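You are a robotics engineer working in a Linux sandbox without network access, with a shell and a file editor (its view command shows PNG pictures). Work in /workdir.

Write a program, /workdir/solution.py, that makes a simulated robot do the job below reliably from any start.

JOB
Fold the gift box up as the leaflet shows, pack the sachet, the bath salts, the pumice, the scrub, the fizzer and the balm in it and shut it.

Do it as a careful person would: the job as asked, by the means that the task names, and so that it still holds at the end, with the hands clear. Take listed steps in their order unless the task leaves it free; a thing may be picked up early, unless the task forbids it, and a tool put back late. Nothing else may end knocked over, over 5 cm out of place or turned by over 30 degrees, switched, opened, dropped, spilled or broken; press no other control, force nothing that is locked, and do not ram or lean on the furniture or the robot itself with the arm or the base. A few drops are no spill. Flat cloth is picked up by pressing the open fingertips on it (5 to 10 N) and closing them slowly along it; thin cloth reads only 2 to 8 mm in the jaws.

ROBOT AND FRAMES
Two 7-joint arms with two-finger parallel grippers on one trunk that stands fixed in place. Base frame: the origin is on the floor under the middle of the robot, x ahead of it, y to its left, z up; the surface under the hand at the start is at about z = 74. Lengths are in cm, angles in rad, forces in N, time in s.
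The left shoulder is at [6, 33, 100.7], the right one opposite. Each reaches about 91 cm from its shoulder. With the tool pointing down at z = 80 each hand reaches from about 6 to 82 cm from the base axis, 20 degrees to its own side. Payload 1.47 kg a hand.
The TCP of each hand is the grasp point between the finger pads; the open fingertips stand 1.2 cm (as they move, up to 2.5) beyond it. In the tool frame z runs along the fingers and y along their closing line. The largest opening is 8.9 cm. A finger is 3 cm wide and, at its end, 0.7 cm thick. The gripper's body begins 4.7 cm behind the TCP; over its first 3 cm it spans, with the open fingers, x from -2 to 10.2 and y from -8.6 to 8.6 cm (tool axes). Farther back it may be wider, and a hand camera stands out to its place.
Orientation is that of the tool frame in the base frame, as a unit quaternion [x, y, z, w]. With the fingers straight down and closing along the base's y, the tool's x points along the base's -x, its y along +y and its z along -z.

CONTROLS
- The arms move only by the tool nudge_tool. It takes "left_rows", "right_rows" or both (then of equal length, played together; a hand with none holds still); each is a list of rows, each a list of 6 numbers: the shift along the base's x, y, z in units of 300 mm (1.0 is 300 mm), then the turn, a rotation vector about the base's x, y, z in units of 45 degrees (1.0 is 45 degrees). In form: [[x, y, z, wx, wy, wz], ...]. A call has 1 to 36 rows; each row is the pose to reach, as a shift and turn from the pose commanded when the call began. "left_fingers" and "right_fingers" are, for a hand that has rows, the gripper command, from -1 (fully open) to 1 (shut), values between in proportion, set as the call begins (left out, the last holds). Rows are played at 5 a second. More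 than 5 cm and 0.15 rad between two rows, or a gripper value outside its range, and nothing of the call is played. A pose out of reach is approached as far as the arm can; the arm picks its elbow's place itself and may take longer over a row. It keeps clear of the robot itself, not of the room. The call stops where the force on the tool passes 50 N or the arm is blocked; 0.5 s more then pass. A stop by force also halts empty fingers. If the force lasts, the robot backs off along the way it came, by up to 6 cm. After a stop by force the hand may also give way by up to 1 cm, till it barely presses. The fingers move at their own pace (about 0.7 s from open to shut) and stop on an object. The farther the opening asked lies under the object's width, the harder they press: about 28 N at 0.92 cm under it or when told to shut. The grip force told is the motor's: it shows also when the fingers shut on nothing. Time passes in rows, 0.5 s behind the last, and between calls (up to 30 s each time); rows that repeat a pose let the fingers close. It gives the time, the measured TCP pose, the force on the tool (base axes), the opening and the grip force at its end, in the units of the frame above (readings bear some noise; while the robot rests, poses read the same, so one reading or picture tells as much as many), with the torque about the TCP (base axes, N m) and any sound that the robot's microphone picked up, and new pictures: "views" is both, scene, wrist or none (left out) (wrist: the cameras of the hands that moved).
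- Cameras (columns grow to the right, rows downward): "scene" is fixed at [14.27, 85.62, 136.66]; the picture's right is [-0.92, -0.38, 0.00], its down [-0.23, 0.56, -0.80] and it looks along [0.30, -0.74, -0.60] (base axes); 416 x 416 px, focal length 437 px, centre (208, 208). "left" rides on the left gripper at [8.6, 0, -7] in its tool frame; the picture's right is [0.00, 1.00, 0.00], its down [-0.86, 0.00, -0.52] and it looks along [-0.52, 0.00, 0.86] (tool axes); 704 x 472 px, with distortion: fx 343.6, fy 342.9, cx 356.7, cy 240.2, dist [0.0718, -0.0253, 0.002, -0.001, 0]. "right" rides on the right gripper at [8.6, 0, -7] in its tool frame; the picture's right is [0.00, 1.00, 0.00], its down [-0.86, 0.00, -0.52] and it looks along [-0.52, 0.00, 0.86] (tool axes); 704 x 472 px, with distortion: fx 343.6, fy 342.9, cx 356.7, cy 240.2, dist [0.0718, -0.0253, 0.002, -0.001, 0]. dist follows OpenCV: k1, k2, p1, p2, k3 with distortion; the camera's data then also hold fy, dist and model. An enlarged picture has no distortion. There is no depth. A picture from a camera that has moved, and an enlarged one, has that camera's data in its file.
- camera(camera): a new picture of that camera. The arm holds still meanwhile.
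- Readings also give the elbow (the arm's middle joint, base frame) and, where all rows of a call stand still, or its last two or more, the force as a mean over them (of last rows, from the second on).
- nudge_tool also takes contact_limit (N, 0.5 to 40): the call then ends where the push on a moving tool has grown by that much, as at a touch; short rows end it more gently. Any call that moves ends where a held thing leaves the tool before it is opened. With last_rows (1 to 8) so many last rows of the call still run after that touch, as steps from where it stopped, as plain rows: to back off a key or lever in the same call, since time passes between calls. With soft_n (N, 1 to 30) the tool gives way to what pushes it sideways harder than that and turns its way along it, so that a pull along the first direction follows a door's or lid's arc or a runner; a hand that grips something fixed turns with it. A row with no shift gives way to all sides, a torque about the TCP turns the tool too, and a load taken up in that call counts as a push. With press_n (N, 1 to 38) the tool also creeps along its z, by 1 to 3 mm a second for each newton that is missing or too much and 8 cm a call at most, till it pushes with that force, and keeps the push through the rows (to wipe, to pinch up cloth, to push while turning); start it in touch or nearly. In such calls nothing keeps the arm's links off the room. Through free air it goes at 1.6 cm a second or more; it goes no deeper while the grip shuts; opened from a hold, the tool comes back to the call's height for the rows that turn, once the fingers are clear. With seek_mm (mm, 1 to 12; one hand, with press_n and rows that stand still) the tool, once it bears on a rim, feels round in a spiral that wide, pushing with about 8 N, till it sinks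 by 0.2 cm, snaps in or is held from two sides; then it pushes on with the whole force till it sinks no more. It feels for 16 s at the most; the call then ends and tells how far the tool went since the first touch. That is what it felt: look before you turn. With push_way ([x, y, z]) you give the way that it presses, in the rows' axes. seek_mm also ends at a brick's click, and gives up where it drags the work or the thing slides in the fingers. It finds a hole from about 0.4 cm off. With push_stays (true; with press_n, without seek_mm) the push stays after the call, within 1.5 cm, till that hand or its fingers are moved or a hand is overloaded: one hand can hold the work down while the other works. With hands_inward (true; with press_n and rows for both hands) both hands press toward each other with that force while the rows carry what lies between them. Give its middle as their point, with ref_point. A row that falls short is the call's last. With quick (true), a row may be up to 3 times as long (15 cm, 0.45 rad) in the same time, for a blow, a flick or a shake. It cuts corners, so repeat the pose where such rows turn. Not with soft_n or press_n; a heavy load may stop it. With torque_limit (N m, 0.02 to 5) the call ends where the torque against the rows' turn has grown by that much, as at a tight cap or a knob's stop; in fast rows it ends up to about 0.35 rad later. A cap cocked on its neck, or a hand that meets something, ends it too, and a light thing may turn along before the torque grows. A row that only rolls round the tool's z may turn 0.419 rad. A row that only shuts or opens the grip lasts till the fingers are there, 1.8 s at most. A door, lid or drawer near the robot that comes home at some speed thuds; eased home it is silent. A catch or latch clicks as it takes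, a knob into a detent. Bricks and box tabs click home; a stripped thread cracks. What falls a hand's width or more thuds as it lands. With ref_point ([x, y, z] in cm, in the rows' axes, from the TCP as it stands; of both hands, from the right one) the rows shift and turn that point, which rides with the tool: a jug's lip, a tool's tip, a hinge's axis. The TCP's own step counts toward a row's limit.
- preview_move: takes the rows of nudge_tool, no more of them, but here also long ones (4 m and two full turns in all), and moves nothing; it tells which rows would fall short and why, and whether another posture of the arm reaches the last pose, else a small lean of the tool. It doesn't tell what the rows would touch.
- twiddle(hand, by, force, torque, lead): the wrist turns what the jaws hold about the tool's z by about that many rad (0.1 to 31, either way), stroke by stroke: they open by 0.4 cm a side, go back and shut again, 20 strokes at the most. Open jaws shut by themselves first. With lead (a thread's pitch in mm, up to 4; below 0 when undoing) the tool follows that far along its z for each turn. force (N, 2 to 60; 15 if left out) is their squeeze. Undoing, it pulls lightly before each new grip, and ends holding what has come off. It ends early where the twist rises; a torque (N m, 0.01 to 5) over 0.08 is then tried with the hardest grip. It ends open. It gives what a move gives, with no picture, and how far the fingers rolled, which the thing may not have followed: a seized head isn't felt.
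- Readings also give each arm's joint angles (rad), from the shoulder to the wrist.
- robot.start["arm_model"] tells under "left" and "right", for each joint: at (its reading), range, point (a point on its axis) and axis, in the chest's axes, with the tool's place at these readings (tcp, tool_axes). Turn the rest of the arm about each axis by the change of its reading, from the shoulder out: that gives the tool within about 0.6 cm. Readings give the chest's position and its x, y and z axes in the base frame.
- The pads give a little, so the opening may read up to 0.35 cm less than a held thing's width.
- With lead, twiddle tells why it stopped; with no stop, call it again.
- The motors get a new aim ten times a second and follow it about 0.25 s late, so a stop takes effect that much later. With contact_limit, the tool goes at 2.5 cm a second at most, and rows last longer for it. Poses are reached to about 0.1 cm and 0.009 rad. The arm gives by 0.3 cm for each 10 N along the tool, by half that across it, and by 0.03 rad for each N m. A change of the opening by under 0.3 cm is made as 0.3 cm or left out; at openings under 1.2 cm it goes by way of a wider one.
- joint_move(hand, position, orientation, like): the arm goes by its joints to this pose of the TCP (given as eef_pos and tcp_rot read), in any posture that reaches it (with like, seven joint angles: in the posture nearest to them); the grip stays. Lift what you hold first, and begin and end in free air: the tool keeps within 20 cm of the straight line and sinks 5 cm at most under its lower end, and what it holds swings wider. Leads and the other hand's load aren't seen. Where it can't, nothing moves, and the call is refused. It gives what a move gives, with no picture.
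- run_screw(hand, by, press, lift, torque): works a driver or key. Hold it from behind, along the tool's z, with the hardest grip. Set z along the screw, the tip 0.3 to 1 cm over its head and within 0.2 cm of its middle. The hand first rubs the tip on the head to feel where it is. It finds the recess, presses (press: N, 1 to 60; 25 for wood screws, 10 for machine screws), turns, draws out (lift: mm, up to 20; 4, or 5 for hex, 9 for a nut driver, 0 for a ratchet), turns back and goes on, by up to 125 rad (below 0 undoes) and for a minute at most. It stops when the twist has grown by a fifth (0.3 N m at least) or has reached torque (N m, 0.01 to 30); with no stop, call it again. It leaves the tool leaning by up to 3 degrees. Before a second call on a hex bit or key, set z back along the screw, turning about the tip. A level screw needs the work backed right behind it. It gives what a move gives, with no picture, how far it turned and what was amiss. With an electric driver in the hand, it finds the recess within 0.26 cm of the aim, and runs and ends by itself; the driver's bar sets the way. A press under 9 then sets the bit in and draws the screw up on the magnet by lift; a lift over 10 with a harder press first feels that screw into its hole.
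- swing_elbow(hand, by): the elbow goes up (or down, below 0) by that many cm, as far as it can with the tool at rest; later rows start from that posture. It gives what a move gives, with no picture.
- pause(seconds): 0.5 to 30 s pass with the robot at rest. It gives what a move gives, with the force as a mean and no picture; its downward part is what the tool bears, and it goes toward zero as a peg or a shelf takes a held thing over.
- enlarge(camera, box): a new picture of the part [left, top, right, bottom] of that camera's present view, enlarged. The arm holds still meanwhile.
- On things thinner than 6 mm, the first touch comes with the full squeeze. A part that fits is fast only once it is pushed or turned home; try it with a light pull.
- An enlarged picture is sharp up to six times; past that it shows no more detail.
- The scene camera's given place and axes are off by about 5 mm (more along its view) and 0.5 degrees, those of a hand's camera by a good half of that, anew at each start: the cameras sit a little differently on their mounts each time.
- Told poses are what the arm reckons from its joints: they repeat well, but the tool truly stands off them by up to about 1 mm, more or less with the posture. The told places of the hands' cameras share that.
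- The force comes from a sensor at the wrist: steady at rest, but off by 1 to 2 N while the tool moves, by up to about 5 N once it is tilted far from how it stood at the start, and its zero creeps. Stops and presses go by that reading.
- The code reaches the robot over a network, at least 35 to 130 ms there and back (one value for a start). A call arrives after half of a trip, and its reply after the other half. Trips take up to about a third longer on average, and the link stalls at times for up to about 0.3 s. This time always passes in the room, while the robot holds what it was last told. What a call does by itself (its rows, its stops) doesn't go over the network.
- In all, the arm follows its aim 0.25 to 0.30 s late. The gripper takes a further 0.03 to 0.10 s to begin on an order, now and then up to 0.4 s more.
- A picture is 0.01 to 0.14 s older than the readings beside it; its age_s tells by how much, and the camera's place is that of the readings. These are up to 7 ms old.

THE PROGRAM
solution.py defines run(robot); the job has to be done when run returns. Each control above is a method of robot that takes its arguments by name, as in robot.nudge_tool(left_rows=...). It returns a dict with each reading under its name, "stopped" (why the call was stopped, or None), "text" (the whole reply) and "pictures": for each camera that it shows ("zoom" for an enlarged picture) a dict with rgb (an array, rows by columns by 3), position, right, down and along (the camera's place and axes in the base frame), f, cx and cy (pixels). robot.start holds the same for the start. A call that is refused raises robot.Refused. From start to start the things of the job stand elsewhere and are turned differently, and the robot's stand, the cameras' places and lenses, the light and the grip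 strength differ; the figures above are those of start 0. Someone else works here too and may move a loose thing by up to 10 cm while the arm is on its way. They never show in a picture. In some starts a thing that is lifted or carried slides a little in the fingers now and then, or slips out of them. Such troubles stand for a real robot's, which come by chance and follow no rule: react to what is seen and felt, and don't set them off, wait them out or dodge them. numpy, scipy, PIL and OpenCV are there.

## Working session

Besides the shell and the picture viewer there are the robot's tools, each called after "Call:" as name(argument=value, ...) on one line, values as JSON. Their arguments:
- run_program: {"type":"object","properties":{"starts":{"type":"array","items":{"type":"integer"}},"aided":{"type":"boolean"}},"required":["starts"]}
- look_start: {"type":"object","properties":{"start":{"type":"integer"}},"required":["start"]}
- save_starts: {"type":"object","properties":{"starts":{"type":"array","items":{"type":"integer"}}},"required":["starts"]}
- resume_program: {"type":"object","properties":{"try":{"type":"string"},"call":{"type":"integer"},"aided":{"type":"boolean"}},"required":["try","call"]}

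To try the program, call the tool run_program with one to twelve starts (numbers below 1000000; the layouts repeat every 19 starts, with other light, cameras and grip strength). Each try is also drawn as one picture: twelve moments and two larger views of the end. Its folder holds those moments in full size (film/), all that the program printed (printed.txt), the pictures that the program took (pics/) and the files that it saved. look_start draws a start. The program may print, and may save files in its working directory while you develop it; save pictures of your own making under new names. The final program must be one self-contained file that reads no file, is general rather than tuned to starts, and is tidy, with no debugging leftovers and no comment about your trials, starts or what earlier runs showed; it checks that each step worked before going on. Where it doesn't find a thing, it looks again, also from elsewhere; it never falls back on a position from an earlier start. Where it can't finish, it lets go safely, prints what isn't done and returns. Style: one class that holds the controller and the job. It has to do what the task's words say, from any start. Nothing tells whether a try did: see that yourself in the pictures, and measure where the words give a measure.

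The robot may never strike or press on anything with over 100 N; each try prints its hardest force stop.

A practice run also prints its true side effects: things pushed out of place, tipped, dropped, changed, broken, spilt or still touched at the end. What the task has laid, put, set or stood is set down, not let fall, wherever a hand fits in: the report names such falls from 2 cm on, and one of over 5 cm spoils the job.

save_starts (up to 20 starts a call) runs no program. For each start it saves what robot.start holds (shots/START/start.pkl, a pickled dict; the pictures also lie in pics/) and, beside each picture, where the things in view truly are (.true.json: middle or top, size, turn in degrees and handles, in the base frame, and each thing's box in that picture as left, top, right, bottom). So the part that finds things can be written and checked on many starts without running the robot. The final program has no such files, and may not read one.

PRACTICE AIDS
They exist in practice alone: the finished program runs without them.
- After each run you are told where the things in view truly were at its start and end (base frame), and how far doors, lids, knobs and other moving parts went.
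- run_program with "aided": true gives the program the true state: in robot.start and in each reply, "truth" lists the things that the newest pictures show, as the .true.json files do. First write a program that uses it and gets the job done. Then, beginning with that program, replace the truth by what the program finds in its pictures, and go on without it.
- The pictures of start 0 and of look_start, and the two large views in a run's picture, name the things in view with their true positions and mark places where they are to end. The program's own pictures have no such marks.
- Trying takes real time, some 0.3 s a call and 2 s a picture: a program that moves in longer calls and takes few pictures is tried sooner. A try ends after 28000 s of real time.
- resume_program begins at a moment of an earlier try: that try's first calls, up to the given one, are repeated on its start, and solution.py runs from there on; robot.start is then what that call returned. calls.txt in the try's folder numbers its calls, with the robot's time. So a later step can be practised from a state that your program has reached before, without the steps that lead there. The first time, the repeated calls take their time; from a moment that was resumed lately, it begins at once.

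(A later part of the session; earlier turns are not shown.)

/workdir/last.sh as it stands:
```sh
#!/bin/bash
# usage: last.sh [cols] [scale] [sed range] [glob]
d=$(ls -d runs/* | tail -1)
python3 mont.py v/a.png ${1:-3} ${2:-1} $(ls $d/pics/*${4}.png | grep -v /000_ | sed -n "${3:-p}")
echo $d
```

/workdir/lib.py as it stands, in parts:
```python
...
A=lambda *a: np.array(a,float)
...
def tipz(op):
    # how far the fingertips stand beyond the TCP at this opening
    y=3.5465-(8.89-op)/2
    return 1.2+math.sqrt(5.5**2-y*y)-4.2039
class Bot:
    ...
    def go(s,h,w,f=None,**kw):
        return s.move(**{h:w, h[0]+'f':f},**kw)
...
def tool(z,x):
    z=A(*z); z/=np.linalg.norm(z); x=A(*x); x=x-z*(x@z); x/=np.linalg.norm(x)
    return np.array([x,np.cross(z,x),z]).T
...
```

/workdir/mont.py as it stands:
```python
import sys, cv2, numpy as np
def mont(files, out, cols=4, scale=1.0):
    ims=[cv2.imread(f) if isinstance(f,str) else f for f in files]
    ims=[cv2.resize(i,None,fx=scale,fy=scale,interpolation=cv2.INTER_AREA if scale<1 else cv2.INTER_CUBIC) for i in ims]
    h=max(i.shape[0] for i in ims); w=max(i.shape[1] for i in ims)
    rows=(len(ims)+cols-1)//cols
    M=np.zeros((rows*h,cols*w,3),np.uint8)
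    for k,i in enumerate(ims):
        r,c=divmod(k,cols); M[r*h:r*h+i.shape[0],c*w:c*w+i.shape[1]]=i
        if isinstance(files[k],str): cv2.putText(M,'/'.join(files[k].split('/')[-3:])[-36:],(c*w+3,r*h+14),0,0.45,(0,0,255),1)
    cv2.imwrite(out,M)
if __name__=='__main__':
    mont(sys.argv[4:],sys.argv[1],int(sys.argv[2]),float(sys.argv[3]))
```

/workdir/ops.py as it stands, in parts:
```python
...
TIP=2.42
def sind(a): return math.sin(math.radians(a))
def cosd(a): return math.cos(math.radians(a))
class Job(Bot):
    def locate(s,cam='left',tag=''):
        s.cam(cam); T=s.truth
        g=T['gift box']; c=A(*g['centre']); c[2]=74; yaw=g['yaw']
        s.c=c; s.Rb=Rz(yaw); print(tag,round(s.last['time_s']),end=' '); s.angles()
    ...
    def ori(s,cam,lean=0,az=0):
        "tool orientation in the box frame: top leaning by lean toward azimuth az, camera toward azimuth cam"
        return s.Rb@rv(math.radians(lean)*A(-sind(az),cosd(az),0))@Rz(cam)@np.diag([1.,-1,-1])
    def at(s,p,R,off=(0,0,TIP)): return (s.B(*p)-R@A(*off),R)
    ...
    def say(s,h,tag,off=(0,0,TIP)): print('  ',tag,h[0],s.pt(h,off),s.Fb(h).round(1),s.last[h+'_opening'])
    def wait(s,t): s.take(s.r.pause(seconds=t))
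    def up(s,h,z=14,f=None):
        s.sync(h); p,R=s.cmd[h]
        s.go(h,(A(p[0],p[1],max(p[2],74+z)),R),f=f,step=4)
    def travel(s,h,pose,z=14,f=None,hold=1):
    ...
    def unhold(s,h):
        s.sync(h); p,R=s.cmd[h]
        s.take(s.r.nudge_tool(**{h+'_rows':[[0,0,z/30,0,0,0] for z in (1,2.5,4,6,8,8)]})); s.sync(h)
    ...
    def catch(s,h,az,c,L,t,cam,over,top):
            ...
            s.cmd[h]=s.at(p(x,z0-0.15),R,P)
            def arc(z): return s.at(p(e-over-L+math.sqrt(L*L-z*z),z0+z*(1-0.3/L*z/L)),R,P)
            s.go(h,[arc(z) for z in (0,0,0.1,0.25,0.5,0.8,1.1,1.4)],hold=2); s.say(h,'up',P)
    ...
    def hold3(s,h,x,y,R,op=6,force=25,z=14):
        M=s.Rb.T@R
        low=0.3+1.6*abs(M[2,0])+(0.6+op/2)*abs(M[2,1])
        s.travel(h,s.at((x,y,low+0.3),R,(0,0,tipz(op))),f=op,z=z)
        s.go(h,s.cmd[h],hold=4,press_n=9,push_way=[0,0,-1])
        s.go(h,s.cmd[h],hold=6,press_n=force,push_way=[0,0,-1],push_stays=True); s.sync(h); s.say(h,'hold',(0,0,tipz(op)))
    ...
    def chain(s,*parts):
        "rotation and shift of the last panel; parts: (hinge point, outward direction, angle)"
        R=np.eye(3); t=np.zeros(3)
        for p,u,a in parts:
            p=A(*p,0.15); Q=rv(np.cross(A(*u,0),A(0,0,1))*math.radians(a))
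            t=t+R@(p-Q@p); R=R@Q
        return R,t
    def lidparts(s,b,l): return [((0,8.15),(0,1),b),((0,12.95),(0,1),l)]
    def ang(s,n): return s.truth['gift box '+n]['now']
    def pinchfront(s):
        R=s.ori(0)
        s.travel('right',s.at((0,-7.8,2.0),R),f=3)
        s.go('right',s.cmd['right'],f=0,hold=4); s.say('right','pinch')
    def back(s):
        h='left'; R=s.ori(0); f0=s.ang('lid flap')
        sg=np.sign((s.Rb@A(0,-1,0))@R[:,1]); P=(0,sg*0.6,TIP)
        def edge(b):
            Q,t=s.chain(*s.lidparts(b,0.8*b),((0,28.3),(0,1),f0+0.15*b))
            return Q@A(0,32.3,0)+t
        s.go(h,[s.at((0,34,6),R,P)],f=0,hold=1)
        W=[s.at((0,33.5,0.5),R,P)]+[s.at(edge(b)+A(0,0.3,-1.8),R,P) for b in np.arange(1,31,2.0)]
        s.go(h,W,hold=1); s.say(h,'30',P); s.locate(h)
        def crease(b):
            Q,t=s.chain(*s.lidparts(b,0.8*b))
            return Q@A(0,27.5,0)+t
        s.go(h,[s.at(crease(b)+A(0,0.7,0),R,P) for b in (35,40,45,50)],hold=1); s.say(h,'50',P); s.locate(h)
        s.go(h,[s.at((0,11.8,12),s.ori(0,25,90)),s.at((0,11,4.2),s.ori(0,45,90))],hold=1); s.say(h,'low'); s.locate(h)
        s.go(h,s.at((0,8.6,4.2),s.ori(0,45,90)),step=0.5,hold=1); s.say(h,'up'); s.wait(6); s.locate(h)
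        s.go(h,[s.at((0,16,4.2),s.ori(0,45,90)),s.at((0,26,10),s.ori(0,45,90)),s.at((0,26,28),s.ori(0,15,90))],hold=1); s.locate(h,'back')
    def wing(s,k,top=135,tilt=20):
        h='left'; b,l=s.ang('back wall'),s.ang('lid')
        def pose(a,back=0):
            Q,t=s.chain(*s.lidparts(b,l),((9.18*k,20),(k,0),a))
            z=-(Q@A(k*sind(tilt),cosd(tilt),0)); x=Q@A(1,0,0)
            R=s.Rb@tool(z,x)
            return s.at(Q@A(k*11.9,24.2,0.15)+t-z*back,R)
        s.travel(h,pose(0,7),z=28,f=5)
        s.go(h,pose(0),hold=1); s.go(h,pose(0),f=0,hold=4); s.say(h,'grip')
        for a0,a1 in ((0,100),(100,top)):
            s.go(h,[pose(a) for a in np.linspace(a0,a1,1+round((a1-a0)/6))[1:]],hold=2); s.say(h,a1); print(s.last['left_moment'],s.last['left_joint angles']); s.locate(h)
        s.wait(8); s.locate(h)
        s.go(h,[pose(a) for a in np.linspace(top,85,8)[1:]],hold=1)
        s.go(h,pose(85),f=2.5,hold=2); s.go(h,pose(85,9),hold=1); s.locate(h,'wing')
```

Call:
resume_program(try="035_start18", call=144, aided=true)

```text
start 18: the program ran to its end; ended at 358 s after 53 calls; force stops 0; side effects: gift box front is still touched; gift box inner is still touched; picture: runs/036_start18/film.png
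truly, at the start (base frame, cm): gift box middle [42.1, 22.1, 74.1], turned 5.0 degrees; sachet middle [61.7, -12.1, 75.6], turned -85.0 degrees; gift box inside top [42.1, 22.3, 74.3], turned 5.0 degrees; bath salts middle [44.2, -20.8, 75.7], turned -94.0 degrees; pumice middle [52.9, -12.0, 75.5], turned -89.0 degrees; scrub middle [44.1, -12.2, 75.6], turned -97.0 degrees; fizzer middle [61.8, -20.8, 75.6], turned -89.0 degrees; balm middle [53.0, -20.8, 75.4], turned -79.0 degrees; gift box front wall middle [43.1, 11.6, 74.1], turned to -0.0 degrees (shut 90.0, open 0.0); gift box wall top middle [43.3, 8.9, 74.1], turned to -0.0 degrees (shut 90.0, open 0.0); gift box left side middle [30.1, 21.0, 74.1], turned to 0.0 degrees (shut 90.0, open 0.0); gift box right side middle [54.1, 23.2, 74.1], turned to 0.0 degrees (shut 90.0, open 0.0); gift box inner wall middle [43.6, 6.2, 74.1], turned to 0.0 degrees (shut 90.0, open 0.0); gift box back wall middle [41.1, 32.7, 74.1], turned to -0.0 degrees (shut 90.0, open 0.0); gift box left front ear middle [31.1, 10.3, 74.1], turned to -0.0 degrees (shut 90.0, open 0.0); gift box right front ear middle [55.1, 12.5, 74.1], turned to -0.0 degrees (shut 90.0, open 0.0)
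truly, at the end (base frame, cm): gift box middle [39.7, 22.4, 74.2], turned 3.0 degrees; sachet middle [61.7, -12.1, 75.6], turned -85.0 degrees; gift box inside top [39.7, 22.6, 74.3], turned 3.0 degrees; fizzer middle [61.8, -20.8, 75.6], turned -89.0 degrees; gift box wall top middle [40.1, 14.6, 79.0], turned to 93.6 degrees (shut 90.0, open 0.0); gift box front wall middle [40.1, 14.2, 76.6], turned to 89.5 degrees (shut 90.0, open 0.0); gift box inner wall middle [40.1, 14.9, 76.6], turned to 87.0 degrees (shut 90.0, open 0.0); gift box right front ear middle [46.8, 14.9, 76.6], turned to 89.6 degrees (shut 90.0, open 0.0); gift box left front ear middle [33.4, 14.2, 76.6], turned to 89.6 degrees (shut 90.0, open 0.0); gift box right side middle [49.3, 22.9, 76.6], turned to 90.0 degrees (shut 90.0, open 0.0); gift box left side middle [30.0, 21.9, 76.6], turned to 90.2 degrees (shut 90.0, open 0.0); gift box lid flap middle [38.7, 40.4, 90.7], turned to -2.8 degrees (shut 90.0, open 0.0); gift box left lid wing middle [29.4, 35.4, 82.3], turned to 79.1 degrees (shut 90.0, open 0.0); gift box left back ear middle [32.3, 29.8, 76.5], turned to 91.1 degrees (shut 90.0, open 0.0); gift box right back ear middle [46.2, 30.5, 76.5], turned to 91.0 degrees (shut 90.0, open 0.0); gift box lid middle [38.9, 37.5, 81.5], turned to 73.4 degrees (shut 90.0, open 0.0)
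truly, parts that move: gift box front wall turns from 90 (shut) to 0 (open) degrees: -0 at the start, -0 to 90.7 on the way, 89.5 at the end; gift box wall top turns from 90 (shut) to 0 (open) degrees: -0 at the start, -0 to 94 on the way, 93.6 at the end; gift box left side turns from 90 (shut) to 0 (open) degrees: 0 at the start, 0 to 90.3 on the way, 90.2 at the end; gift box right side turns from 90 (shut) to 0 (open) degrees: 0 at the start, 0 to 90.1 on the way, 90 at the end; gift box inner wall turns from 90 (shut) to 0 (open) degrees: 0 at the start, 0 to 100.7 on the way, 87 at the end; gift box back wall turns from 90 (shut) to 0 (open) degrees: -0 at the start, -0 to 13.3 on the way, 0.1 at the end; gift box left front ear turns from 90 (shut) to 0 (open) degrees: -0 at the start, -0 to 89.6 on the way, 89.6 at the end; gift box right front ear turns from 90 (shut) to 0 (open) degrees: -0 at the start, -0 to 89.8 on the way, 89.6 at the end
:86 lbe:91 ls:90 lff:15 rbe:91 rlw:0 rs:90 wt:93 [39.6, 22.4, 74.2] 3.0 0
   30 l [-0.01 23.38 16.47] [0.5 1.1 0. ] 0.0
 286   ANG bw:13 fw:89 iw:86 lbe:91 ls:90 l:40 lff:26 rbe:91 rlw:0 rs:90 wt:93 [39.6, 22.4, 74.2] 3.0 0
   50 l [-0.05 12.09 18.23] [ 0.3  0.6 -0.4] 0.0
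 288   ANG bw:13 fw:90 iw:86 lbe:91 ls:90 l:78 lff:20 rbe:91 rfe:89 rlw:0 rs:90 wt:93 [39.6, 22.4, 74.3] 3.0 1
   low l [-0.01 11.01  4.08] [0.4 1.3 1.5] 0.0
 290   ANG bw:1 fw:89 iw:86 lbe:91 ls:90 l:118 lff:17 rbe:91 rfe:89 rlw:0 rs:90 wt:93 [39.7, 22.4, 74.2] 3.0 0
   up l [0.06 8.9  4.24] [0.7 6.5 3.7] 0.0
 299   ANG bw:6 fw:90 iw:86 lbe:91 ls:90 l:132 lff:17 rbe:91 rfe:89 rs:90 wt:93 [39.8, 22.2, 74.2] 3.0 0
back 303   ANG fw:89 iw:86 lbe:91 lfe:89 ls:90 l:73 lff:17 rbe:91 rfe:89 rs:90 wt:93 [39.7, 22.4, 74.2] 3.0 0
   grip l [11.86 16.17 10.81] [ 0.1  0.1 -1.1] 0.28
   100 l [ 8.67 13.52 11.57] [ 0.5 -0.4 -0.6] 0.31
[0.02, -0.01, 0.11] [1.52, -0.932, -1.386, 2.337, -1.061, 1.253, -0.977]
 314   ANG bw:0 fw:89 iw:86 lbe:91 lfe:89 ls:90 l:73 lff:17 rbe:91 rfe:89 rlw:99 rs:90 wt:93 [39.6, 22.4, 74.2] 3.0 0
   135 l [ 7.23 14.32 11.44] [2.9 0.8 0.5] 0.31
[0.04, 0.19, 0.47] [1.285, -1.152, -1.304, 2.548, -1.271, 1.169, -1.51]
 316   ANG fw:89 iw:86 lbe:91 lfe:89 ls:90 l:73 lff:-20 rbe:91 rfe:89 rlw:134 rs:90 wt:93 [39.6, 22.4, 74.2] 3.0 0
 325   ANG fw:89 iw:86 lbe:91 lfe:89 ls:90 l:73 lff:-20 rbe:91 rfe:89 rlw:134 rs:90 wt:93 [39.6, 22.4, 74.2] 3.0 0
wing 330   ANG bw:0 fw:89 iw:86 lbe:91 lfe:89 ls:90 l:73 lff:-2 rbe:91 rfe:89 rlw:79 rs:90 wt:93 [39.7, 22.4, 74.2] 3.0 0
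   grip l [-11.94  16.08  10.81] [0.7 0.5 0.4] 0.28
   100 l [-8.78 13.55 11.58] [-0.8  0.2 -0.7] 0.31
[-0.02, 0.06, -0.11] [0.799, -0.939, -0.826, 2.817, -0.716, 1.255, 2.334]
 342   ANG bw:0 fw:89 iw:86 lbe:91 lfe:89 llw:99 ls:90 l:73 lff:-2 rbe:91 rfe:89 rlw:79 rs:90 wt:93 [39.7, 22.4, 74.2] 3.0 0
   135 l [-7.33 14.23 11.36] [-1.7 -0.4  0.3] 0.31
[-0.01, -0.09, -0.42] [0.852, -0.654, -0.948, 2.637, -0.489, 1.23, 2.67]
 344   ANG bw:0 fw:89 iw:86 lbe:91 lfe:89 llw:133 ls:90 l:73 lff:-19 rbe:91 rfe:89 rlw:79 rs:90 wt:93 [39.7, 22.4, 74.2] 3.0 0
 353   ANG bw:0 fw:89 iw:86 lbe:91 lfe:89 llw:133 ls:90 l:73 lff:-19 rbe:91 rfe:89 rlw:79 rs:90 wt:93 [39.7, 22.4, 74.2] 3.0 0
wing 358   ANG bw:0 fw:89 iw:87 lbe:91 lfe:89 llw:79 ls:90 l:73 lff:-2 rbe:91 rfe:89 rlw:79 rs:90 wt:93 [39.7, 22.4, 74.2] 3.0 0
 358   ANG bw:0 fw:89 iw:87 lbe:91 lfe:89 llw:79 ls:90 l:73 lff:-2 rbe:91 rfe:89 rlw:79 rs:90 wt:93 [39.7, 22.4, 74.2] 3.0 0
```

```bash
cd /workdir && head -9 runs/036_start18/printed.txt | cut -c1-140; sed -n '145,170p' runs/036_start18/calls.txt | tr '\n' ';'; ./last.sh 3 0.7 '3,16p'
```

```text
 256   ANG bw:0 fw:89 iw:85 lbe:91 ls:90 l:0 rbe:91 rlw:0 rs:90 wt:93 [39.7, 22.4, 74.2] 3.0 0
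   pinch r [ 0.01 -7.75  2.03] [ 0.3 -0.1  0.5] 0.95
before 265   ANG fw:89 iw:86 lbe:91 ls:90 rbe:91 rlw:0 rs:90 wt:94 [39.7, 22.5, 74.2] 3.0 0
   edge l [ 0.1  31.94  0.04] [-0.8  6.4  5.5] 8.93
   edge l [ 0.11 31.77  0.02] [-0.4  9.2  4.9] 8.93
   up l [ 0.08 31.45  1.39] [ 0.6 10.1  0.2] 8.93
   lift l [ 0.03 29.06  3.12] [ 0.2  0.  -0.3] 8.88
lifted 281   ANG fw:89 iw:86 lbe:91 ls:90 lff:15 rbe:91 rlw:0 rs:90 wt:93 [39.6, 22.4, 74.2] 3.0 0
   30 l [-0.01 23.38 16.47] [0.5 1.1 0. ] 0.0
145 256.3 s camera;146 260.3 s nudge_tool;147 262.0 s nudge_tool;148 264.0 s nudge_tool;149 265.4 s nudge_tool;150 265.5 s camera;151 267.1 s nudge_tool;152 268.8 s nudge_tool;153 271.0 s nudge_tool;154 272.4 s nudge_tool;155 275.0 s nudge_tool;156 279.2 s nudge_tool;157 280.6 s nudge_tool;158 280.7 s camera;159 281.9 s nudge_tool;160 286.1 s nudge_tool;161 286.2 s camera;162 288.1 s nudge_tool;163 288.2 s camera;164 290.4 s nudge_tool;165 290.5 s camera;166 292.3 s nudge_tool;167 298.9 s pause;168 299.0 s camera;169 302.6 s nudge_tool;170 302.7 s camera;runs/036_start18
```

View /workdir/runs/036_start18/film.png

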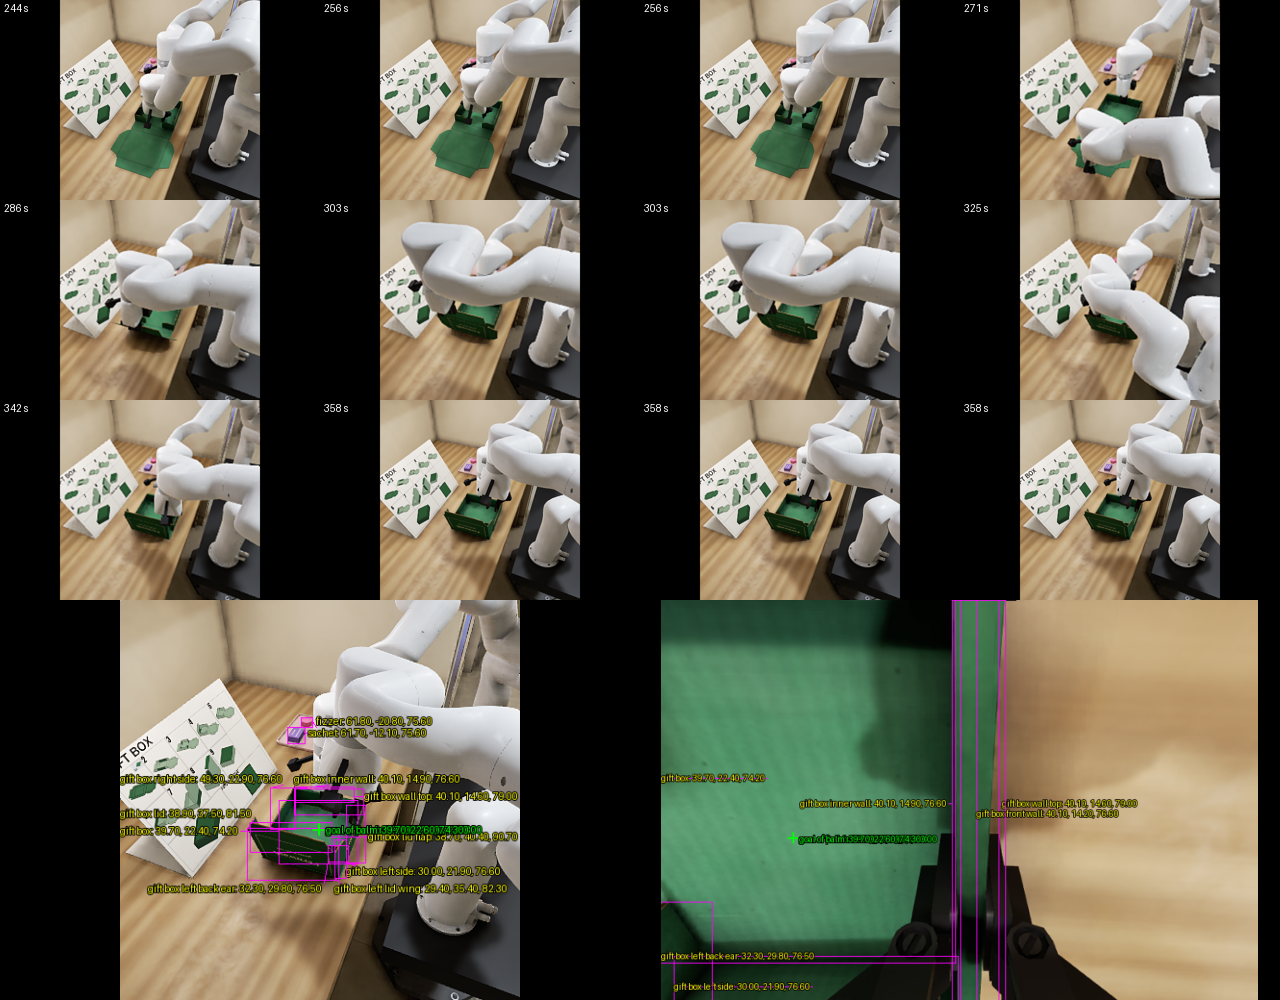

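```bash
cd /workdir && python3 - <<'E'
s=open('ops.py').read()
s=s.replace("def arc(z): return s.at(p(e-over-L+math.sqrt(L*L-z*z),z0+z*(1-0.3/L*z/L)),R,P)",
"def arc(z): return s.at(p(e-L+(L-over)/L*math.sqrt(L*L-z*z),z0+z*(1-0.8*z/L/L)),R,P)")
s+='''    def back(s):
        h='left'; R=s.ori(0); f0=s.ang('lid flap')
        sg=np.sign((s.Rb@A(0,1,0))@R[:,1]); P=(0,sg*4.44,1.2)
        def edge(l):
            Q,t=s.chain(*s.lidparts(min(0.3*l,12),l),((0,28.3),(0,1),f0+min(0.3*l,10)))
            return Q@A(0,32.3,0)+t
        W=[s.at((0,33.5,4),R,P),s.at((0,33.5,0.3),R,P)]+[s.at(edge(l)+A(0,0,-min(1.8,edge(l)[2]-0.3)),R,P) for l in np.arange(1,47,2.0)]
        s.go(h,W,hold=1); s.say(h,'raised',P); s.locate(h)
        p=edge(50)+A(0,0,-2.0)
        s.go(h,s.at(p,R),f=0,step=1,hold=3); s.say(h,'grip'); s.locate(h)
        def pose(b,l):
            Q,t=s.chain(*s.lidparts(b,l))
            return s.at(Q@A(0,28.3,0.15)+t+A(0,0,2.0),R)
        s.go(h,[pose(b,50) for b in range(15,66,5)],hold=2); s.say(h,'pull'); s.wait(5); s.locate(h)
        s.go(h,[pose(b,l) for b,l in ((55,45),(45,40),(32,30))],hold=1)
        s.go(h,s.cmd[h],f=4,hold=2); s.up(h,28); s.locate(h,'pulled')
    def upright(s,b0):
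        h='left'; R=s.ori(0,55,90); sg=np.sign((s.Rb@A(0,-1,0))@R[:,1]); P=(0,sg*0.6,TIP)
        def pose(b,lean,r=3.9): return s.at((0,8.15+r*cosd(b)+0.15*sind(b),0.15+r*sind(b)-0.15*cosd(b)),s.ori(0,lean,90),P)
        p=pose(b0,55)
        s.go(h,[s.at((0,30,27),s.ori(0,20,90)),s.at((0,32,12),R),(p[0]+s.Rb@A(0,14,2),R),(p[0]+s.Rb@A(0,3,0),R),p],f=0,step=4,hold=1); s.say(h,'behind',P)
        s.go(h,[pose(b,55-(b-b0)/(95-b0)*15) for b in np.linspace(b0,95,10)],hold=1); s.say(h,'up',P); s.locate(h)
        return pose
    def flap(s,top=100):
        h='left'; b,l=s.ang('back wall'),s.ang('lid')
        def pose(b,l,a,back=0):
            Q,t=s.chain(*s.lidparts(b,l),((0,28.3),(0,1),a))
            z=-Q[:,1]
            return s.at(Q@A(0,30,0.15)+t-z*back,s.Rb@tool(z,(1,0,0)))
        s.travel(h,pose(b,l,0,5),z=30,f=5)
        s.go(h,pose(b,l,0),hold=1); s.go(h,pose(b,l,0),f=0,hold=4); s.say(h,'grip')
        s.go(h,[pose(b-10*t,l+(-12-l)*t,top*t) for t in np.linspace(0,1,14)[1:]],hold=2); s.say(h,'flap'); s.wait(4); s.locate(h)
        W=[pose(b-10*(1-t),-12+22*t,top-40*t) for t in np.linspace(0,1,6)[1:]]
        s.go(h,W,hold=1); s.go(h,W[-1],f=3,hold=2); s.go(h,pose(b,10,top-40,7),hold=1); s.locate(h,'flap')
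'''
open('ops.py','w').write(s)
E
cat > e9.py <<'E'
def run(robot):
    s=Job(robot); s.locate('left')
    s.travel('left',s.at((0,30,14),s.ori(0)))
    s.hold3('right',0,1,s.ori(90,27,-90),force=30)
    s.catch('left',90,28.3,4.0,0,0,0.8,55)
    s.back()
    s.unhold('right'); s.pinchfront()
    pose=s.upright(s.ang('back wall')); s.wait(6)
    R=s.ori(0,45,90)
    s.go('left',[s.at((0,16,4.2),R),s.at((0,27,10),R),s.at((0,27,28),s.ori(0,15,90))],hold=1); s.locate('left','back')
    s.wing(1)
    s.wing(-1)
    s.flap()
    s.locate('scene')
E
cat lib.py ops.py e9.py > solution.py
```

```text
(no output)
```

Call:
resume_program(try="035_start18", call=144, aided=true)

```text
start 18: the program ran to its end; ended at 404 s after 71 calls; force stops 0; side effects: gift box front is still touched; gift box inner is still touched; picture: runs/037_start18/film.png
truly, at the start (base frame, cm): gift box middle [42.1, 22.1, 74.1], turned 5.0 degrees; sachet middle [61.7, -12.1, 75.6], turned -85.0 degrees; gift box inside top [42.1, 22.3, 74.3], turned 5.0 degrees; bath salts middle [44.2, -20.8, 75.7], turned -94.0 degrees; pumice middle [52.9, -12.0, 75.5], turned -89.0 degrees; scrub middle [44.1, -12.2, 75.6], turned -97.0 degrees; fizzer middle [61.8, -20.8, 75.6], turned -89.0 degrees; balm middle [53.0, -20.8, 75.4], turned -79.0 degrees; gift box front wall middle [43.1, 11.6, 74.1], turned to -0.0 degrees (shut 90.0, open 0.0); gift box wall top middle [43.3, 8.9, 74.1], turned to -0.0 degrees (shut 90.0, open 0.0); gift box left side middle [30.1, 21.0, 74.1], turned to 0.0 degrees (shut 90.0, open 0.0); gift box right side middle [54.1, 23.2, 74.1], turned to 0.0 degrees (shut 90.0, open 0.0); gift box inner wall middle [43.6, 6.2, 74.1], turned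 to 0.0 degrees (shut 90.0, open 0.0); gift box back wall middle [41.1, 32.7, 74.1], turned to -0.0 degrees (shut 90.0, open 0.0); gift box left front ear middle [31.1, 10.3, 74.1], turned to -0.0 degrees (shut 90.0, open 0.0); gift box right front ear middle [55.1, 12.5, 74.1], turned to -0.0 degrees (shut 90.0, open 0.0)
truly, at the end (base frame, cm): gift box middle [39.8, 23.0, 74.2], turned 3.0 degrees; gift box inside top [39.8, 23.2, 74.3], turned 3.0 degrees; scrub middle [44.1, -12.2, 75.6], turned -97.0 degrees; gift box wall top middle [40.2, 15.2, 78.9], turned to 93.8 degrees (shut 90.0, open 0.0); gift box front wall middle [40.2, 14.8, 76.6], turned to 89.5 degrees (shut 90.0, open 0.0); gift box inner wall middle [40.2, 15.5, 76.6], turned to 86.8 degrees (shut 90.0, open 0.0); gift box lid flap middle [38.6, 44.5, 90.3], turned to 53.2 degrees (shut 90.0, open 0.0); gift box right side middle [49.4, 23.5, 76.6], turned to 90.0 degrees (shut 90.0, open 0.0); gift box left side middle [30.2, 22.5, 76.6], turned to 90.2 degrees (shut 90.0, open 0.0); gift box right back ear middle [46.3, 31.1, 76.5], turned to 91.0 degrees (shut 90.0, open 0.0); gift box left back ear middle [32.4, 30.4, 76.5], turned to 91.0 degrees (shut 90.0, open 0.0); gift box lid middle [38.9, 40.2, 82.5], turned to 20.5 degrees (shut 90.0, open 0.0); gift box back wall middle [39.2, 33.2, 75.4], turned to 30.2 degrees (shut 90.0, open 0.0); gift box right lid wing middle [48.5, 39.5, 83.9], turned to 79.1 degrees (shut 90.0, open 0.0); gift box left lid wing middle [29.4, 38.4, 83.9], turned to 79.5 degrees (shut 90.0, open 0.0); gift box leaflet middle [69.8, 26.0, 87.3], turned -90.0 degrees
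truly, parts that move: gift box front wall turns from 90 (shut) to 0 (open) degrees: -0 at the start, -0 to 90.3 on the way, 89.5 at the end; gift box wall top turns from 90 (shut) to 0 (open) degrees: -0 at the start, -0 to 94 on the way, 93.8 at the end; gift box left side turns from 90 (shut) to 0 (open) degrees: 0 at the start, 0 to 90.3 on the way, 90.2 at the end; gift box right side turns from 90 (shut) to 0 (open) degrees: 0 at the start, 0 to 90 on the way, 90 at the end; gift box inner wall turns from 90 (shut) to 0 (open) degrees: 0 at the start, 0 to 86.8 on the way, 86.8 at the end; gift box back wall turns from 90 (shut) to 0 (open) degrees: -0 at the start, -0 to 90.5 on the way, 30.2 at the end; gift box left front ear turns from 90 (shut) to 0 (open) degrees: -0 at the start, -0 to 89.6 on the way, 89.6 at the end; gift box right front ear turns from 90 (shut) to 0 (open) degrees: -0 at the start, -0 to 89.7 on the way, 89.6 at the end
:0 rs:90 wt:93 [39.9, 23.0, 74.1] 3.0 0
   pinch r [-0.03 -7.84  1.99] [ 0.1 -0.   0.3] 0.95
   behind l [ 0.07 11.46  2.47] [1.3 0.8 0.1] 0.0
   up l [0.1  8.12 4.17] [ 1.2  2.8 -0.2] 0.0
 320   ANG bw:90 fw:90 iw:86 lbe:91 ls:90 l:24 lff:3 rbe:91 rfe:89 rlw:0 rs:90 wt:94 [39.8, 22.9, 74.2] 3.0 1
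back 330   ANG bw:44 fw:89 iw:86 lbe:91 lfe:89 ls:90 l:24 lff:3 rbe:91 rfe:89 rlw:0 rs:90 wt:94 [39.8, 23.0, 74.2] 3.0 0
   grip l [11.96 15.72 14.09] [ 0.3 -0.5 -0.7] 0.28
   100 l [ 8.8  13.22 15.05] [-0.3 -0.4 -0.5] 0.31
[-0.14, 0.12, 0.07] [1.52, -1.161, -1.276, 2.279, -1.096, 1.443, -0.97]
 340   ANG bw:42 fw:89 iw:86 lbe:91 lfe:89 ls:90 l:26 lff:3 rbe:91 rfe:89 rlw:99 rs:90 wt:94 [39.8, 23.0, 74.2] 3.0 0
   135 l [ 7.33 13.94 14.83] [ 0.7 -0.1  0.1] 0.31
[-0.12, 0.28, 0.26] [1.318, -1.377, -1.22, 2.484, -1.251, 1.363, -1.539]
 342   ANG bw:43 fw:89 iw:86 lbe:91 lfe:89 ls:90 l:25 lff:-16 rbe:91 rfe:89 rlw:133 rs:90 wt:94 [39.8, 23.0, 74.2] 3.0 0
 351   ANG bw:43 fw:89 iw:86 lbe:91 lfe:89 ls:90 l:25 lff:-16 rbe:91 rfe:89 rlw:133 rs:90 wt:94 [39.9, 23.0, 74.2] 3.0 0
wing 356   ANG bw:43 fw:89 iw:86 lbe:91 lfe:89 ls:90 l:24 lff:-3 rbe:91 rfe:89 rlw:79 rs:90 wt:94 [39.8, 23.0, 74.2] 3.0 0
   grip l [-11.83  15.96  13.96] [0.6 0.2 0.5] 0.28
   100 l [-8.64 13.52 14.98] [-1.6  0.7  0.2] 0.31
[0.05, -0.02, -0.08] [0.246, -0.74, -0.377, 2.77, -0.232, 1.155, 1.859]
 368   ANG bw:44 fw:89 iw:86 lbe:91 lfe:89 llw:100 ls:90 l:23 lff:-3 rbe:91 rfe:89 rlw:79 rs:90 wt:94 [39.9, 23.0, 74.2] 3.0 0
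   135 l [-7.25 14.27 14.7 ] [-2.6  1.1  0.5] 0.31
[0.1, -0.02, -0.38] [0.169, -0.429, -0.372, 2.571, -0.052, 1.241, 2.224]
 370   ANG bw:43 fw:89 iw:86 lbe:91 lfe:89 llw:134 ls:90 l:24 lff:-22 rbe:91 rfe:89 rlw:79 rs:90 wt:94 [39.9, 23.0, 74.2] 3.0 0
 379   ANG bw:43 fw:89 iw:86 lbe:91 lfe:89 llw:134 ls:90 l:24 lff:-22 rbe:91 rfe:89 rlw:79 rs:90 wt:94 [39.9, 23.0, 74.2] 3.0 0
wing 384   ANG bw:44 fw:89 iw:86 lbe:91 lfe:89 llw:79 ls:90 l:23 lff:-3 rbe:91 rfe:89 rlw:79 rs:90 wt:94 [39.8, 23.0, 74.2] 3.0 0
   grip l [ 0.14 18.16 19.36] [ 0.4  0.1 -0.3] 0.28
   flap l [ 0.16 25.4  10.3 ] [-0.6 -2.7  0. ] 0.31
 399   ANG bw:14 fw:89 iw:86 lbe:91 lfe:89 llw:79 ls:90 l:14 lff:93 rbe:91 rfe:89 rlw:79 rs:90 wt:94 [39.8, 23.1, 74.2] 3.0 0
flap 404   ANG bw:30 fw:89 iw:86 lbe:91 lfe:89 llw:79 ls:90 l:20 lff:53 rbe:91 rfe:89 rlw:79 rs:90 wt:93 [39.8, 23.0, 74.2] 3.0 0
 404   ANG bw:30 fw:89 iw:86 lbe:91 lfe:89 llw:79 ls:90 l:20 lff:53 rbe:91 rfe:89 rlw:79 rs:90 wt:93 [39.8, 23.0, 74.2] 3.0 0
```

```bash
cd /workdir && tail -1 runs/037_start18/calls.txt; head -12 runs/037_start18/printed.txt | cut -c1-130; cat > e9.py <<'E'
def run(robot):
    s=Job(robot); s.locate('left'); s.locate('scene')
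    s.go('right',s.cmd['right'],f=3,hold=2); s.up('right',12)
    R=s.ori(0,55,-90)
    s.go('right',[s.at((0,-13,10),R),s.at((0,-10,4),R),s.at((0,-8.75,3.8),R)],f=0,hold=1)
    pose=s.upright(30)
    for lean in (20,0,-10,-20,-30):
        s.go('left',pose(93,lean,3.9),hold=1); s.say('left',lean); s.say('right',''); s.locate('right'); s.locate('scene')
E
cat lib.py ops.py e9.py > solution.py
```

```text
215 404.2 s camera
 256   ANG bw:0 fw:89 iw:85 lbe:91 ls:90 l:0 rbe:91 rlw:0 rs:90 wt:93 [39.7, 22.4, 74.2] 3.0 0
   hold r [0.19 1.19 0.89] [-3.8 -9.5 26.4] 6.36
before 269   ANG fw:89 iw:85 lbe:91 ls:90 rbe:91 rlw:0 rs:90 wt:93 [39.8, 22.6, 74.1] 3.0 0
   edge l [ 0.04 32.2   0.02] [-0.3 12.2  4.4] 8.93
   up l [ 0.04 32.14  1.34] [ 1.  16.2  0.5] 8.93
   lift l [ 0.03 30.75  3.07] [-1.6 12.2  8.4] 8.93
lifted 283   ANG fw:89 iw:85 lbe:91 ls:90 lff:23 rbe:91 rlw:0 rs:90 wt:93 [39.8, 22.6, 74.1] 3.0 0
   raised l [-0.07 21.3  16.07] [-0.5  1.4  0.3] 8.88
 289   ANG bw:11 fw:89 iw:85 lbe:91 ls:90 l:46 lff:33 rbe:91 rlw:0 rs:90 wt:93 [39.8, 22.6, 74.1] 3.0 0
   grip l [-0.08 19.72 16.37] [ 0.6 -1.5 -3.7] 0.28
 291   ANG bw:18 fw:89 iw:85 lbe:91 ls:90 l:44 lff:26 rbe:91 rlw:0 rs:90 wt:93 [39.8, 22.7, 74.1] 3.0 0
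   pull l [-0.02  3.99 20.39] [-3.  10.5  0. ] 0.31
```

Call:
resume_program(try="037_start18", call=215, aided=true)

```text
start 18: the program crashed; ended at 423 s after 18 calls; force stops 1, the hardest at 56 N; side effects: gift box front is still touched; gift box lid is still touched; picture: runs/038_start18/film.png
truly, at the start (base frame, cm): gift box middle [42.1, 22.1, 74.1], turned 5.0 degrees; sachet middle [61.7, -12.1, 75.6], turned -85.0 degrees; gift box inside top [42.1, 22.3, 74.3], turned 5.0 degrees; bath salts middle [44.2, -20.8, 75.7], turned -94.0 degrees; pumice middle [52.9, -12.0, 75.5], turned -89.0 degrees; scrub middle [44.1, -12.2, 75.6], turned -97.0 degrees; fizzer middle [61.8, -20.8, 75.6], turned -89.0 degrees; balm middle [53.0, -20.8, 75.4], turned -79.0 degrees; gift box front wall middle [43.1, 11.6, 74.1], turned to -0.0 degrees (shut 90.0, open 0.0); gift box wall top middle [43.3, 8.9, 74.1], turned to -0.0 degrees (shut 90.0, open 0.0); gift box left side middle [30.1, 21.0, 74.1], turned to 0.0 degrees (shut 90.0, open 0.0); gift box right side middle [54.1, 23.2, 74.1], turned to 0.0 degrees (shut 90.0, open 0.0); gift box inner wall middle [43.6, 6.2, 74.1], turned to 0.0 degrees (shut 90.0, open 0.0); gift box back wall middle [41.1, 32.7, 74.1], turned to -0.0 degrees (shut 90.0, open 0.0); gift box left front ear middle [31.1, 10.3, 74.1], turned to -0.0 degrees (shut 90.0, open 0.0); gift box right front ear middle [55.1, 12.5, 74.1], turned to -0.0 degrees (shut 90.0, open 0.0)
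truly, at the end (base frame, cm): gift box middle [40.6, 21.2, 74.2], turned 3.0 degrees; gift box wall top middle [41.0, 13.5, 78.9], turned to 92.0 degrees (shut 90.0, open 0.0); gift box front wall middle [41.0, 13.1, 76.6], turned to 90.5 degrees (shut 90.0, open 0.0); gift box inner wall middle [41.0, 13.8, 76.6], turned to 87.1 degrees (shut 90.0, open 0.0); gift box back wall middle [40.2, 29.4, 76.6], turned to 90.8 degrees (shut 90.0, open 0.0); gift box lid middle [40.4, 24.2, 84.6], turned to 41.2 degrees (shut 90.0, open 0.0); gift box right back ear middle [47.2, 29.0, 76.6], turned to 98.5 degrees (shut 90.0, open 0.0); gift box left back ear middle [33.2, 28.3, 76.6], turned to 98.5 degrees (shut 90.0, open 0.0); gift box lid flap middle [40.8, 17.1, 90.1], turned to 53.0 degrees (shut 90.0, open 0.0); gift box right lid wing middle [50.1, 23.1, 83.7], turned to 77.5 degrees (shut 90.0, open 0.0); gift box left lid wing middle [30.9, 22.2, 83.7], turned to 77.5 degrees (shut 90.0, open 0.0); gift box right side middle [50.2, 21.7, 76.6], turned to 89.5 degrees (shut 90.0, open 0.0); gift box left side middle [30.9, 20.8, 76.6], turned to 89.6 degrees (shut 90.0, open 0.0); gift box leaflet middle [69.8, 26.0, 87.3], turned -90.0 degrees
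truly, parts that move: gift box front wall turns from 90 (shut) to 0 (open) degrees: -0 at the start, -0 to 90.6 on the way, 90.5 at the end; gift box wall top turns from 90 (shut) to 0 (open) degrees: -0 at the start, -0 to 94 on the way, 92 at the end; gift box left side turns from 90 (shut) to 0 (open) degrees: 0 at the start, 0 to 90.3 on the way, 89.6 at the end; gift box right side turns from 90 (shut) to 0 (open) degrees: 0 at the start, 0 to 90 on the way, 89.5 at the end; gift box inner wall turns from 90 (shut) to 0 (open) degrees: 0 at the start, 0 to 87.1 on the way, 87.1 at the end; gift box back wall turns from 90 (shut) to 0 (open) degrees: -0 at the start, -0 to 91.3 on the way, 90.8 at the end; gift box left front ear turns from 90 (shut) to 0 (open) degrees: -0 at the start, -0 to -0 on the way, -0 at the end; gift box right front ear turns from 90 (shut) to 0 (open) degrees: -0 at the start, -0 to -0 on the way, -0 at the end
 404   ANG bw:30 fw:89 iw:86 lbe:91 llw:79 ls:90 l:20 lff:53 rbe:91 rlw:79 rs:90 wt:93 [39.8, 23.0, 74.2] 3.0 0
 404   ANG bw:30 fw:89 iw:86 lbe:91 llw:79 ls:90 l:20 lff:53 rbe:91 rlw:79 rs:90 wt:93 [39.8, 23.0, 74.2] 3.0 0
   behind l [ 0.07 11.68  1.94] [ 1.2  0.4 -0.4] 0.0
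   up l [0.09 8.05 4.04] [ 1.1  2.8 -0.4] 0.0
 417   ANG bw:90 fw:89 iw:86 lbe:91 llw:79 ls:90 l:25 lff:53 rbe:91 rlw:79 rs:90 wt:92 [39.8, 22.8, 74.3] 3.0 1
   20 l [0.14 8.89 3.84] [ 0.5  5.6 -0.4] 0.0
    r [ 0.05 -8.82  3.82] [ 2.8 -5.4 -0.4] 0.0
 419   ANG bw:90 fw:90 iw:86 lbe:91 llw:79 ls:90 l:25 lff:53 rbe:91 rlw:79 rs:90 wt:92 [39.9, 22.5, 74.3] 3.0 1
 419   ANG bw:90 fw:90 iw:86 lbe:91 llw:79 ls:90 l:25 lff:53 rbe:91 rlw:79 rs:90 wt:92 [39.9, 22.5, 74.3] 3.0 1
   0 l [0.09 9.13 4.04] [-0.5 11.5 -0.2] 0.0
    r [ 0.1  -8.85  3.81] [  2.4 -11.1   1.7] 0.0
 420   ANG bw:90 fw:90 iw:86 lbe:94 llw:79 ls:90 l:35 lff:53 rbe:94 rlw:79 rs:89 wt:92 [40.0, 22.1, 74.2] 3.0 0
 420   ANG bw:90 fw:90 iw:86 lbe:94 llw:79 ls:90 l:35 lff:53 rbe:94 rlw:79 rs:89 wt:92 [40.0, 22.1, 74.2] 3.0 0
   -10 l [0.27 9.43 4.39] [-0.9 19.9 10.1] 0.0
    r [ 0.11 -8.75  3.82] [  2.  -15.9   3.4] 0.0
 422   ANG bw:91 fw:90 iw:86 lbe:108 llw:78 ls:90 l:40 lff:53 rbe:108 rlw:78 rs:89 wt:92 [40.2, 21.8, 74.2] 3.0 0
 422   ANG bw:91 fw:90 iw:86 lbe:109 llw:78 ls:90 l:40 lff:53 rbe:109 rlw:78 rs:89 wt:92 [40.2, 21.8, 74.2] 3.0 0
Traceback (most recent call last):
  File "solution.py", line 394, in run
    s.go('left',pose(93,lean,3.9),hold=1); s.say('left',lean); s.say('right',''); s.locate('right'); s.locate('scene')
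    ~~~~^^^^^^^^^^^^^^^^^^^^^^^^^^^^^^^^^
  File "solution.py", line 71, in go
    return s.move(**{h:w, h[0]+'f':f},**kw)
           ~~~~~~^^^^^^^^^^^^^^^^^^^^^^^^^^
  File "solution.py", line 60, in move
    if 'contact_limit' not in a or 'changed by' not in r['stopped']: raise RuntimeError(r['stopped'])
                                                                     ^^^^^^^^^^^^^^^^^^^^^^^^^^^^^^^^
RuntimeError: stopped in row 3 (left hand): the force on the tool passed its limit at 56 N (the readings are from after the stop); the commanded pose is now the measured one
```

```bash
cd /workdir && grep -n "" runs/037_start18/calls.txt | sed -n '180,215p' | cut -d: -f2 | tr '\n' ';'; cat >> ops.py <<'E'
    def crease(s,k,tilt=30):
        h='left'; b,l=s.ang('back wall'),s.ang('lid')
        Q,t=s.chain(*s.lidparts(b,l)); U,V,N=k*Q[:,0],Q[:,1],Q[:,2]
        def pose(psi,w,back=0,slack=0):
            c=sind(psi)*U+cosd(psi)*N; l=cosd(psi)*U-sind(psi)*N
            z=-(cosd(tilt)*V+sind(tilt)*l); x=cosd(tilt)*l-sind(tilt)*V
            p=Q@A(7.0*k,25.4,0)+t+1.6*x+c*(w/2)-z*back
            return s.at(p,s.Rb@tool(z,k*x),(0,0,tipz(w+slack)))
        s.travel(h,pose(45,4.8,7,2.5),z=28,f=7.3)
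        s.go(h,pose(45,4.8,0,2.5),step=1.5,hold=1); s.say(h,'in')
        for psi,w in ((42,4.0),(33,3.2),(22,2.4),(10,1.2)):
            s.go(h,pose(psi,w),f=w,hold=2); s.say(h,(psi,w)); s.locate(h)
        s.wait(8); s.locate(h)
        s.go(h,pose(25,3.5),f=3.5,hold=1);s.go(h,pose(45,4.8,0,2.5),f=7.3,hold=2); s.go(h,pose(45,4.8,8,2.5),hold=1); s.locate(h,'creased')
E
cat > e9.py <<'E'
def run(robot):
    s=Job(robot); s.locate('scene'); s.locate('left')
    s.crease(1); s.crease(-1); s.locate('scene')
E
cat lib.py ops.py e9.py > solution.py
```

```text
180 333.8 s nudge_tool;181 335.8 s nudge_tool;182 340.2 s nudge_tool;183 340.3 s camera;184 342.5 s nudge_tool;185 342.6 s camera;186 351.2 s pause;187 351.3 s camera;188 353.5 s nudge_tool;189 354.9 s nudge_tool;190 356.4 s nudge_tool;191 356.4 s camera;192 360.2 s nudge_tool;193 361.7 s nudge_tool;194 363.7 s nudge_tool;195 368.1 s nudge_tool;196 368.2 s camera;197 370.4 s nudge_tool;198 370.5 s camera;199 379.1 s pause;200 379.2 s camera;201 381.4 s nudge_tool;202 382.8 s nudge_tool;203 384.2 s nudge_tool;204 384.3 s camera;205 387.7 s nudge_tool;206 388.9 s nudge_tool;207 390.9 s nudge_tool;208 394.6 s nudge_tool;209 399.1 s pause;210 399.2 s camera;211 401.1 s nudge_tool;212 402.7 s nudge_tool;213 404.1 s nudge_tool;214 404.1 s camera;215 404.2 s camera;
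```

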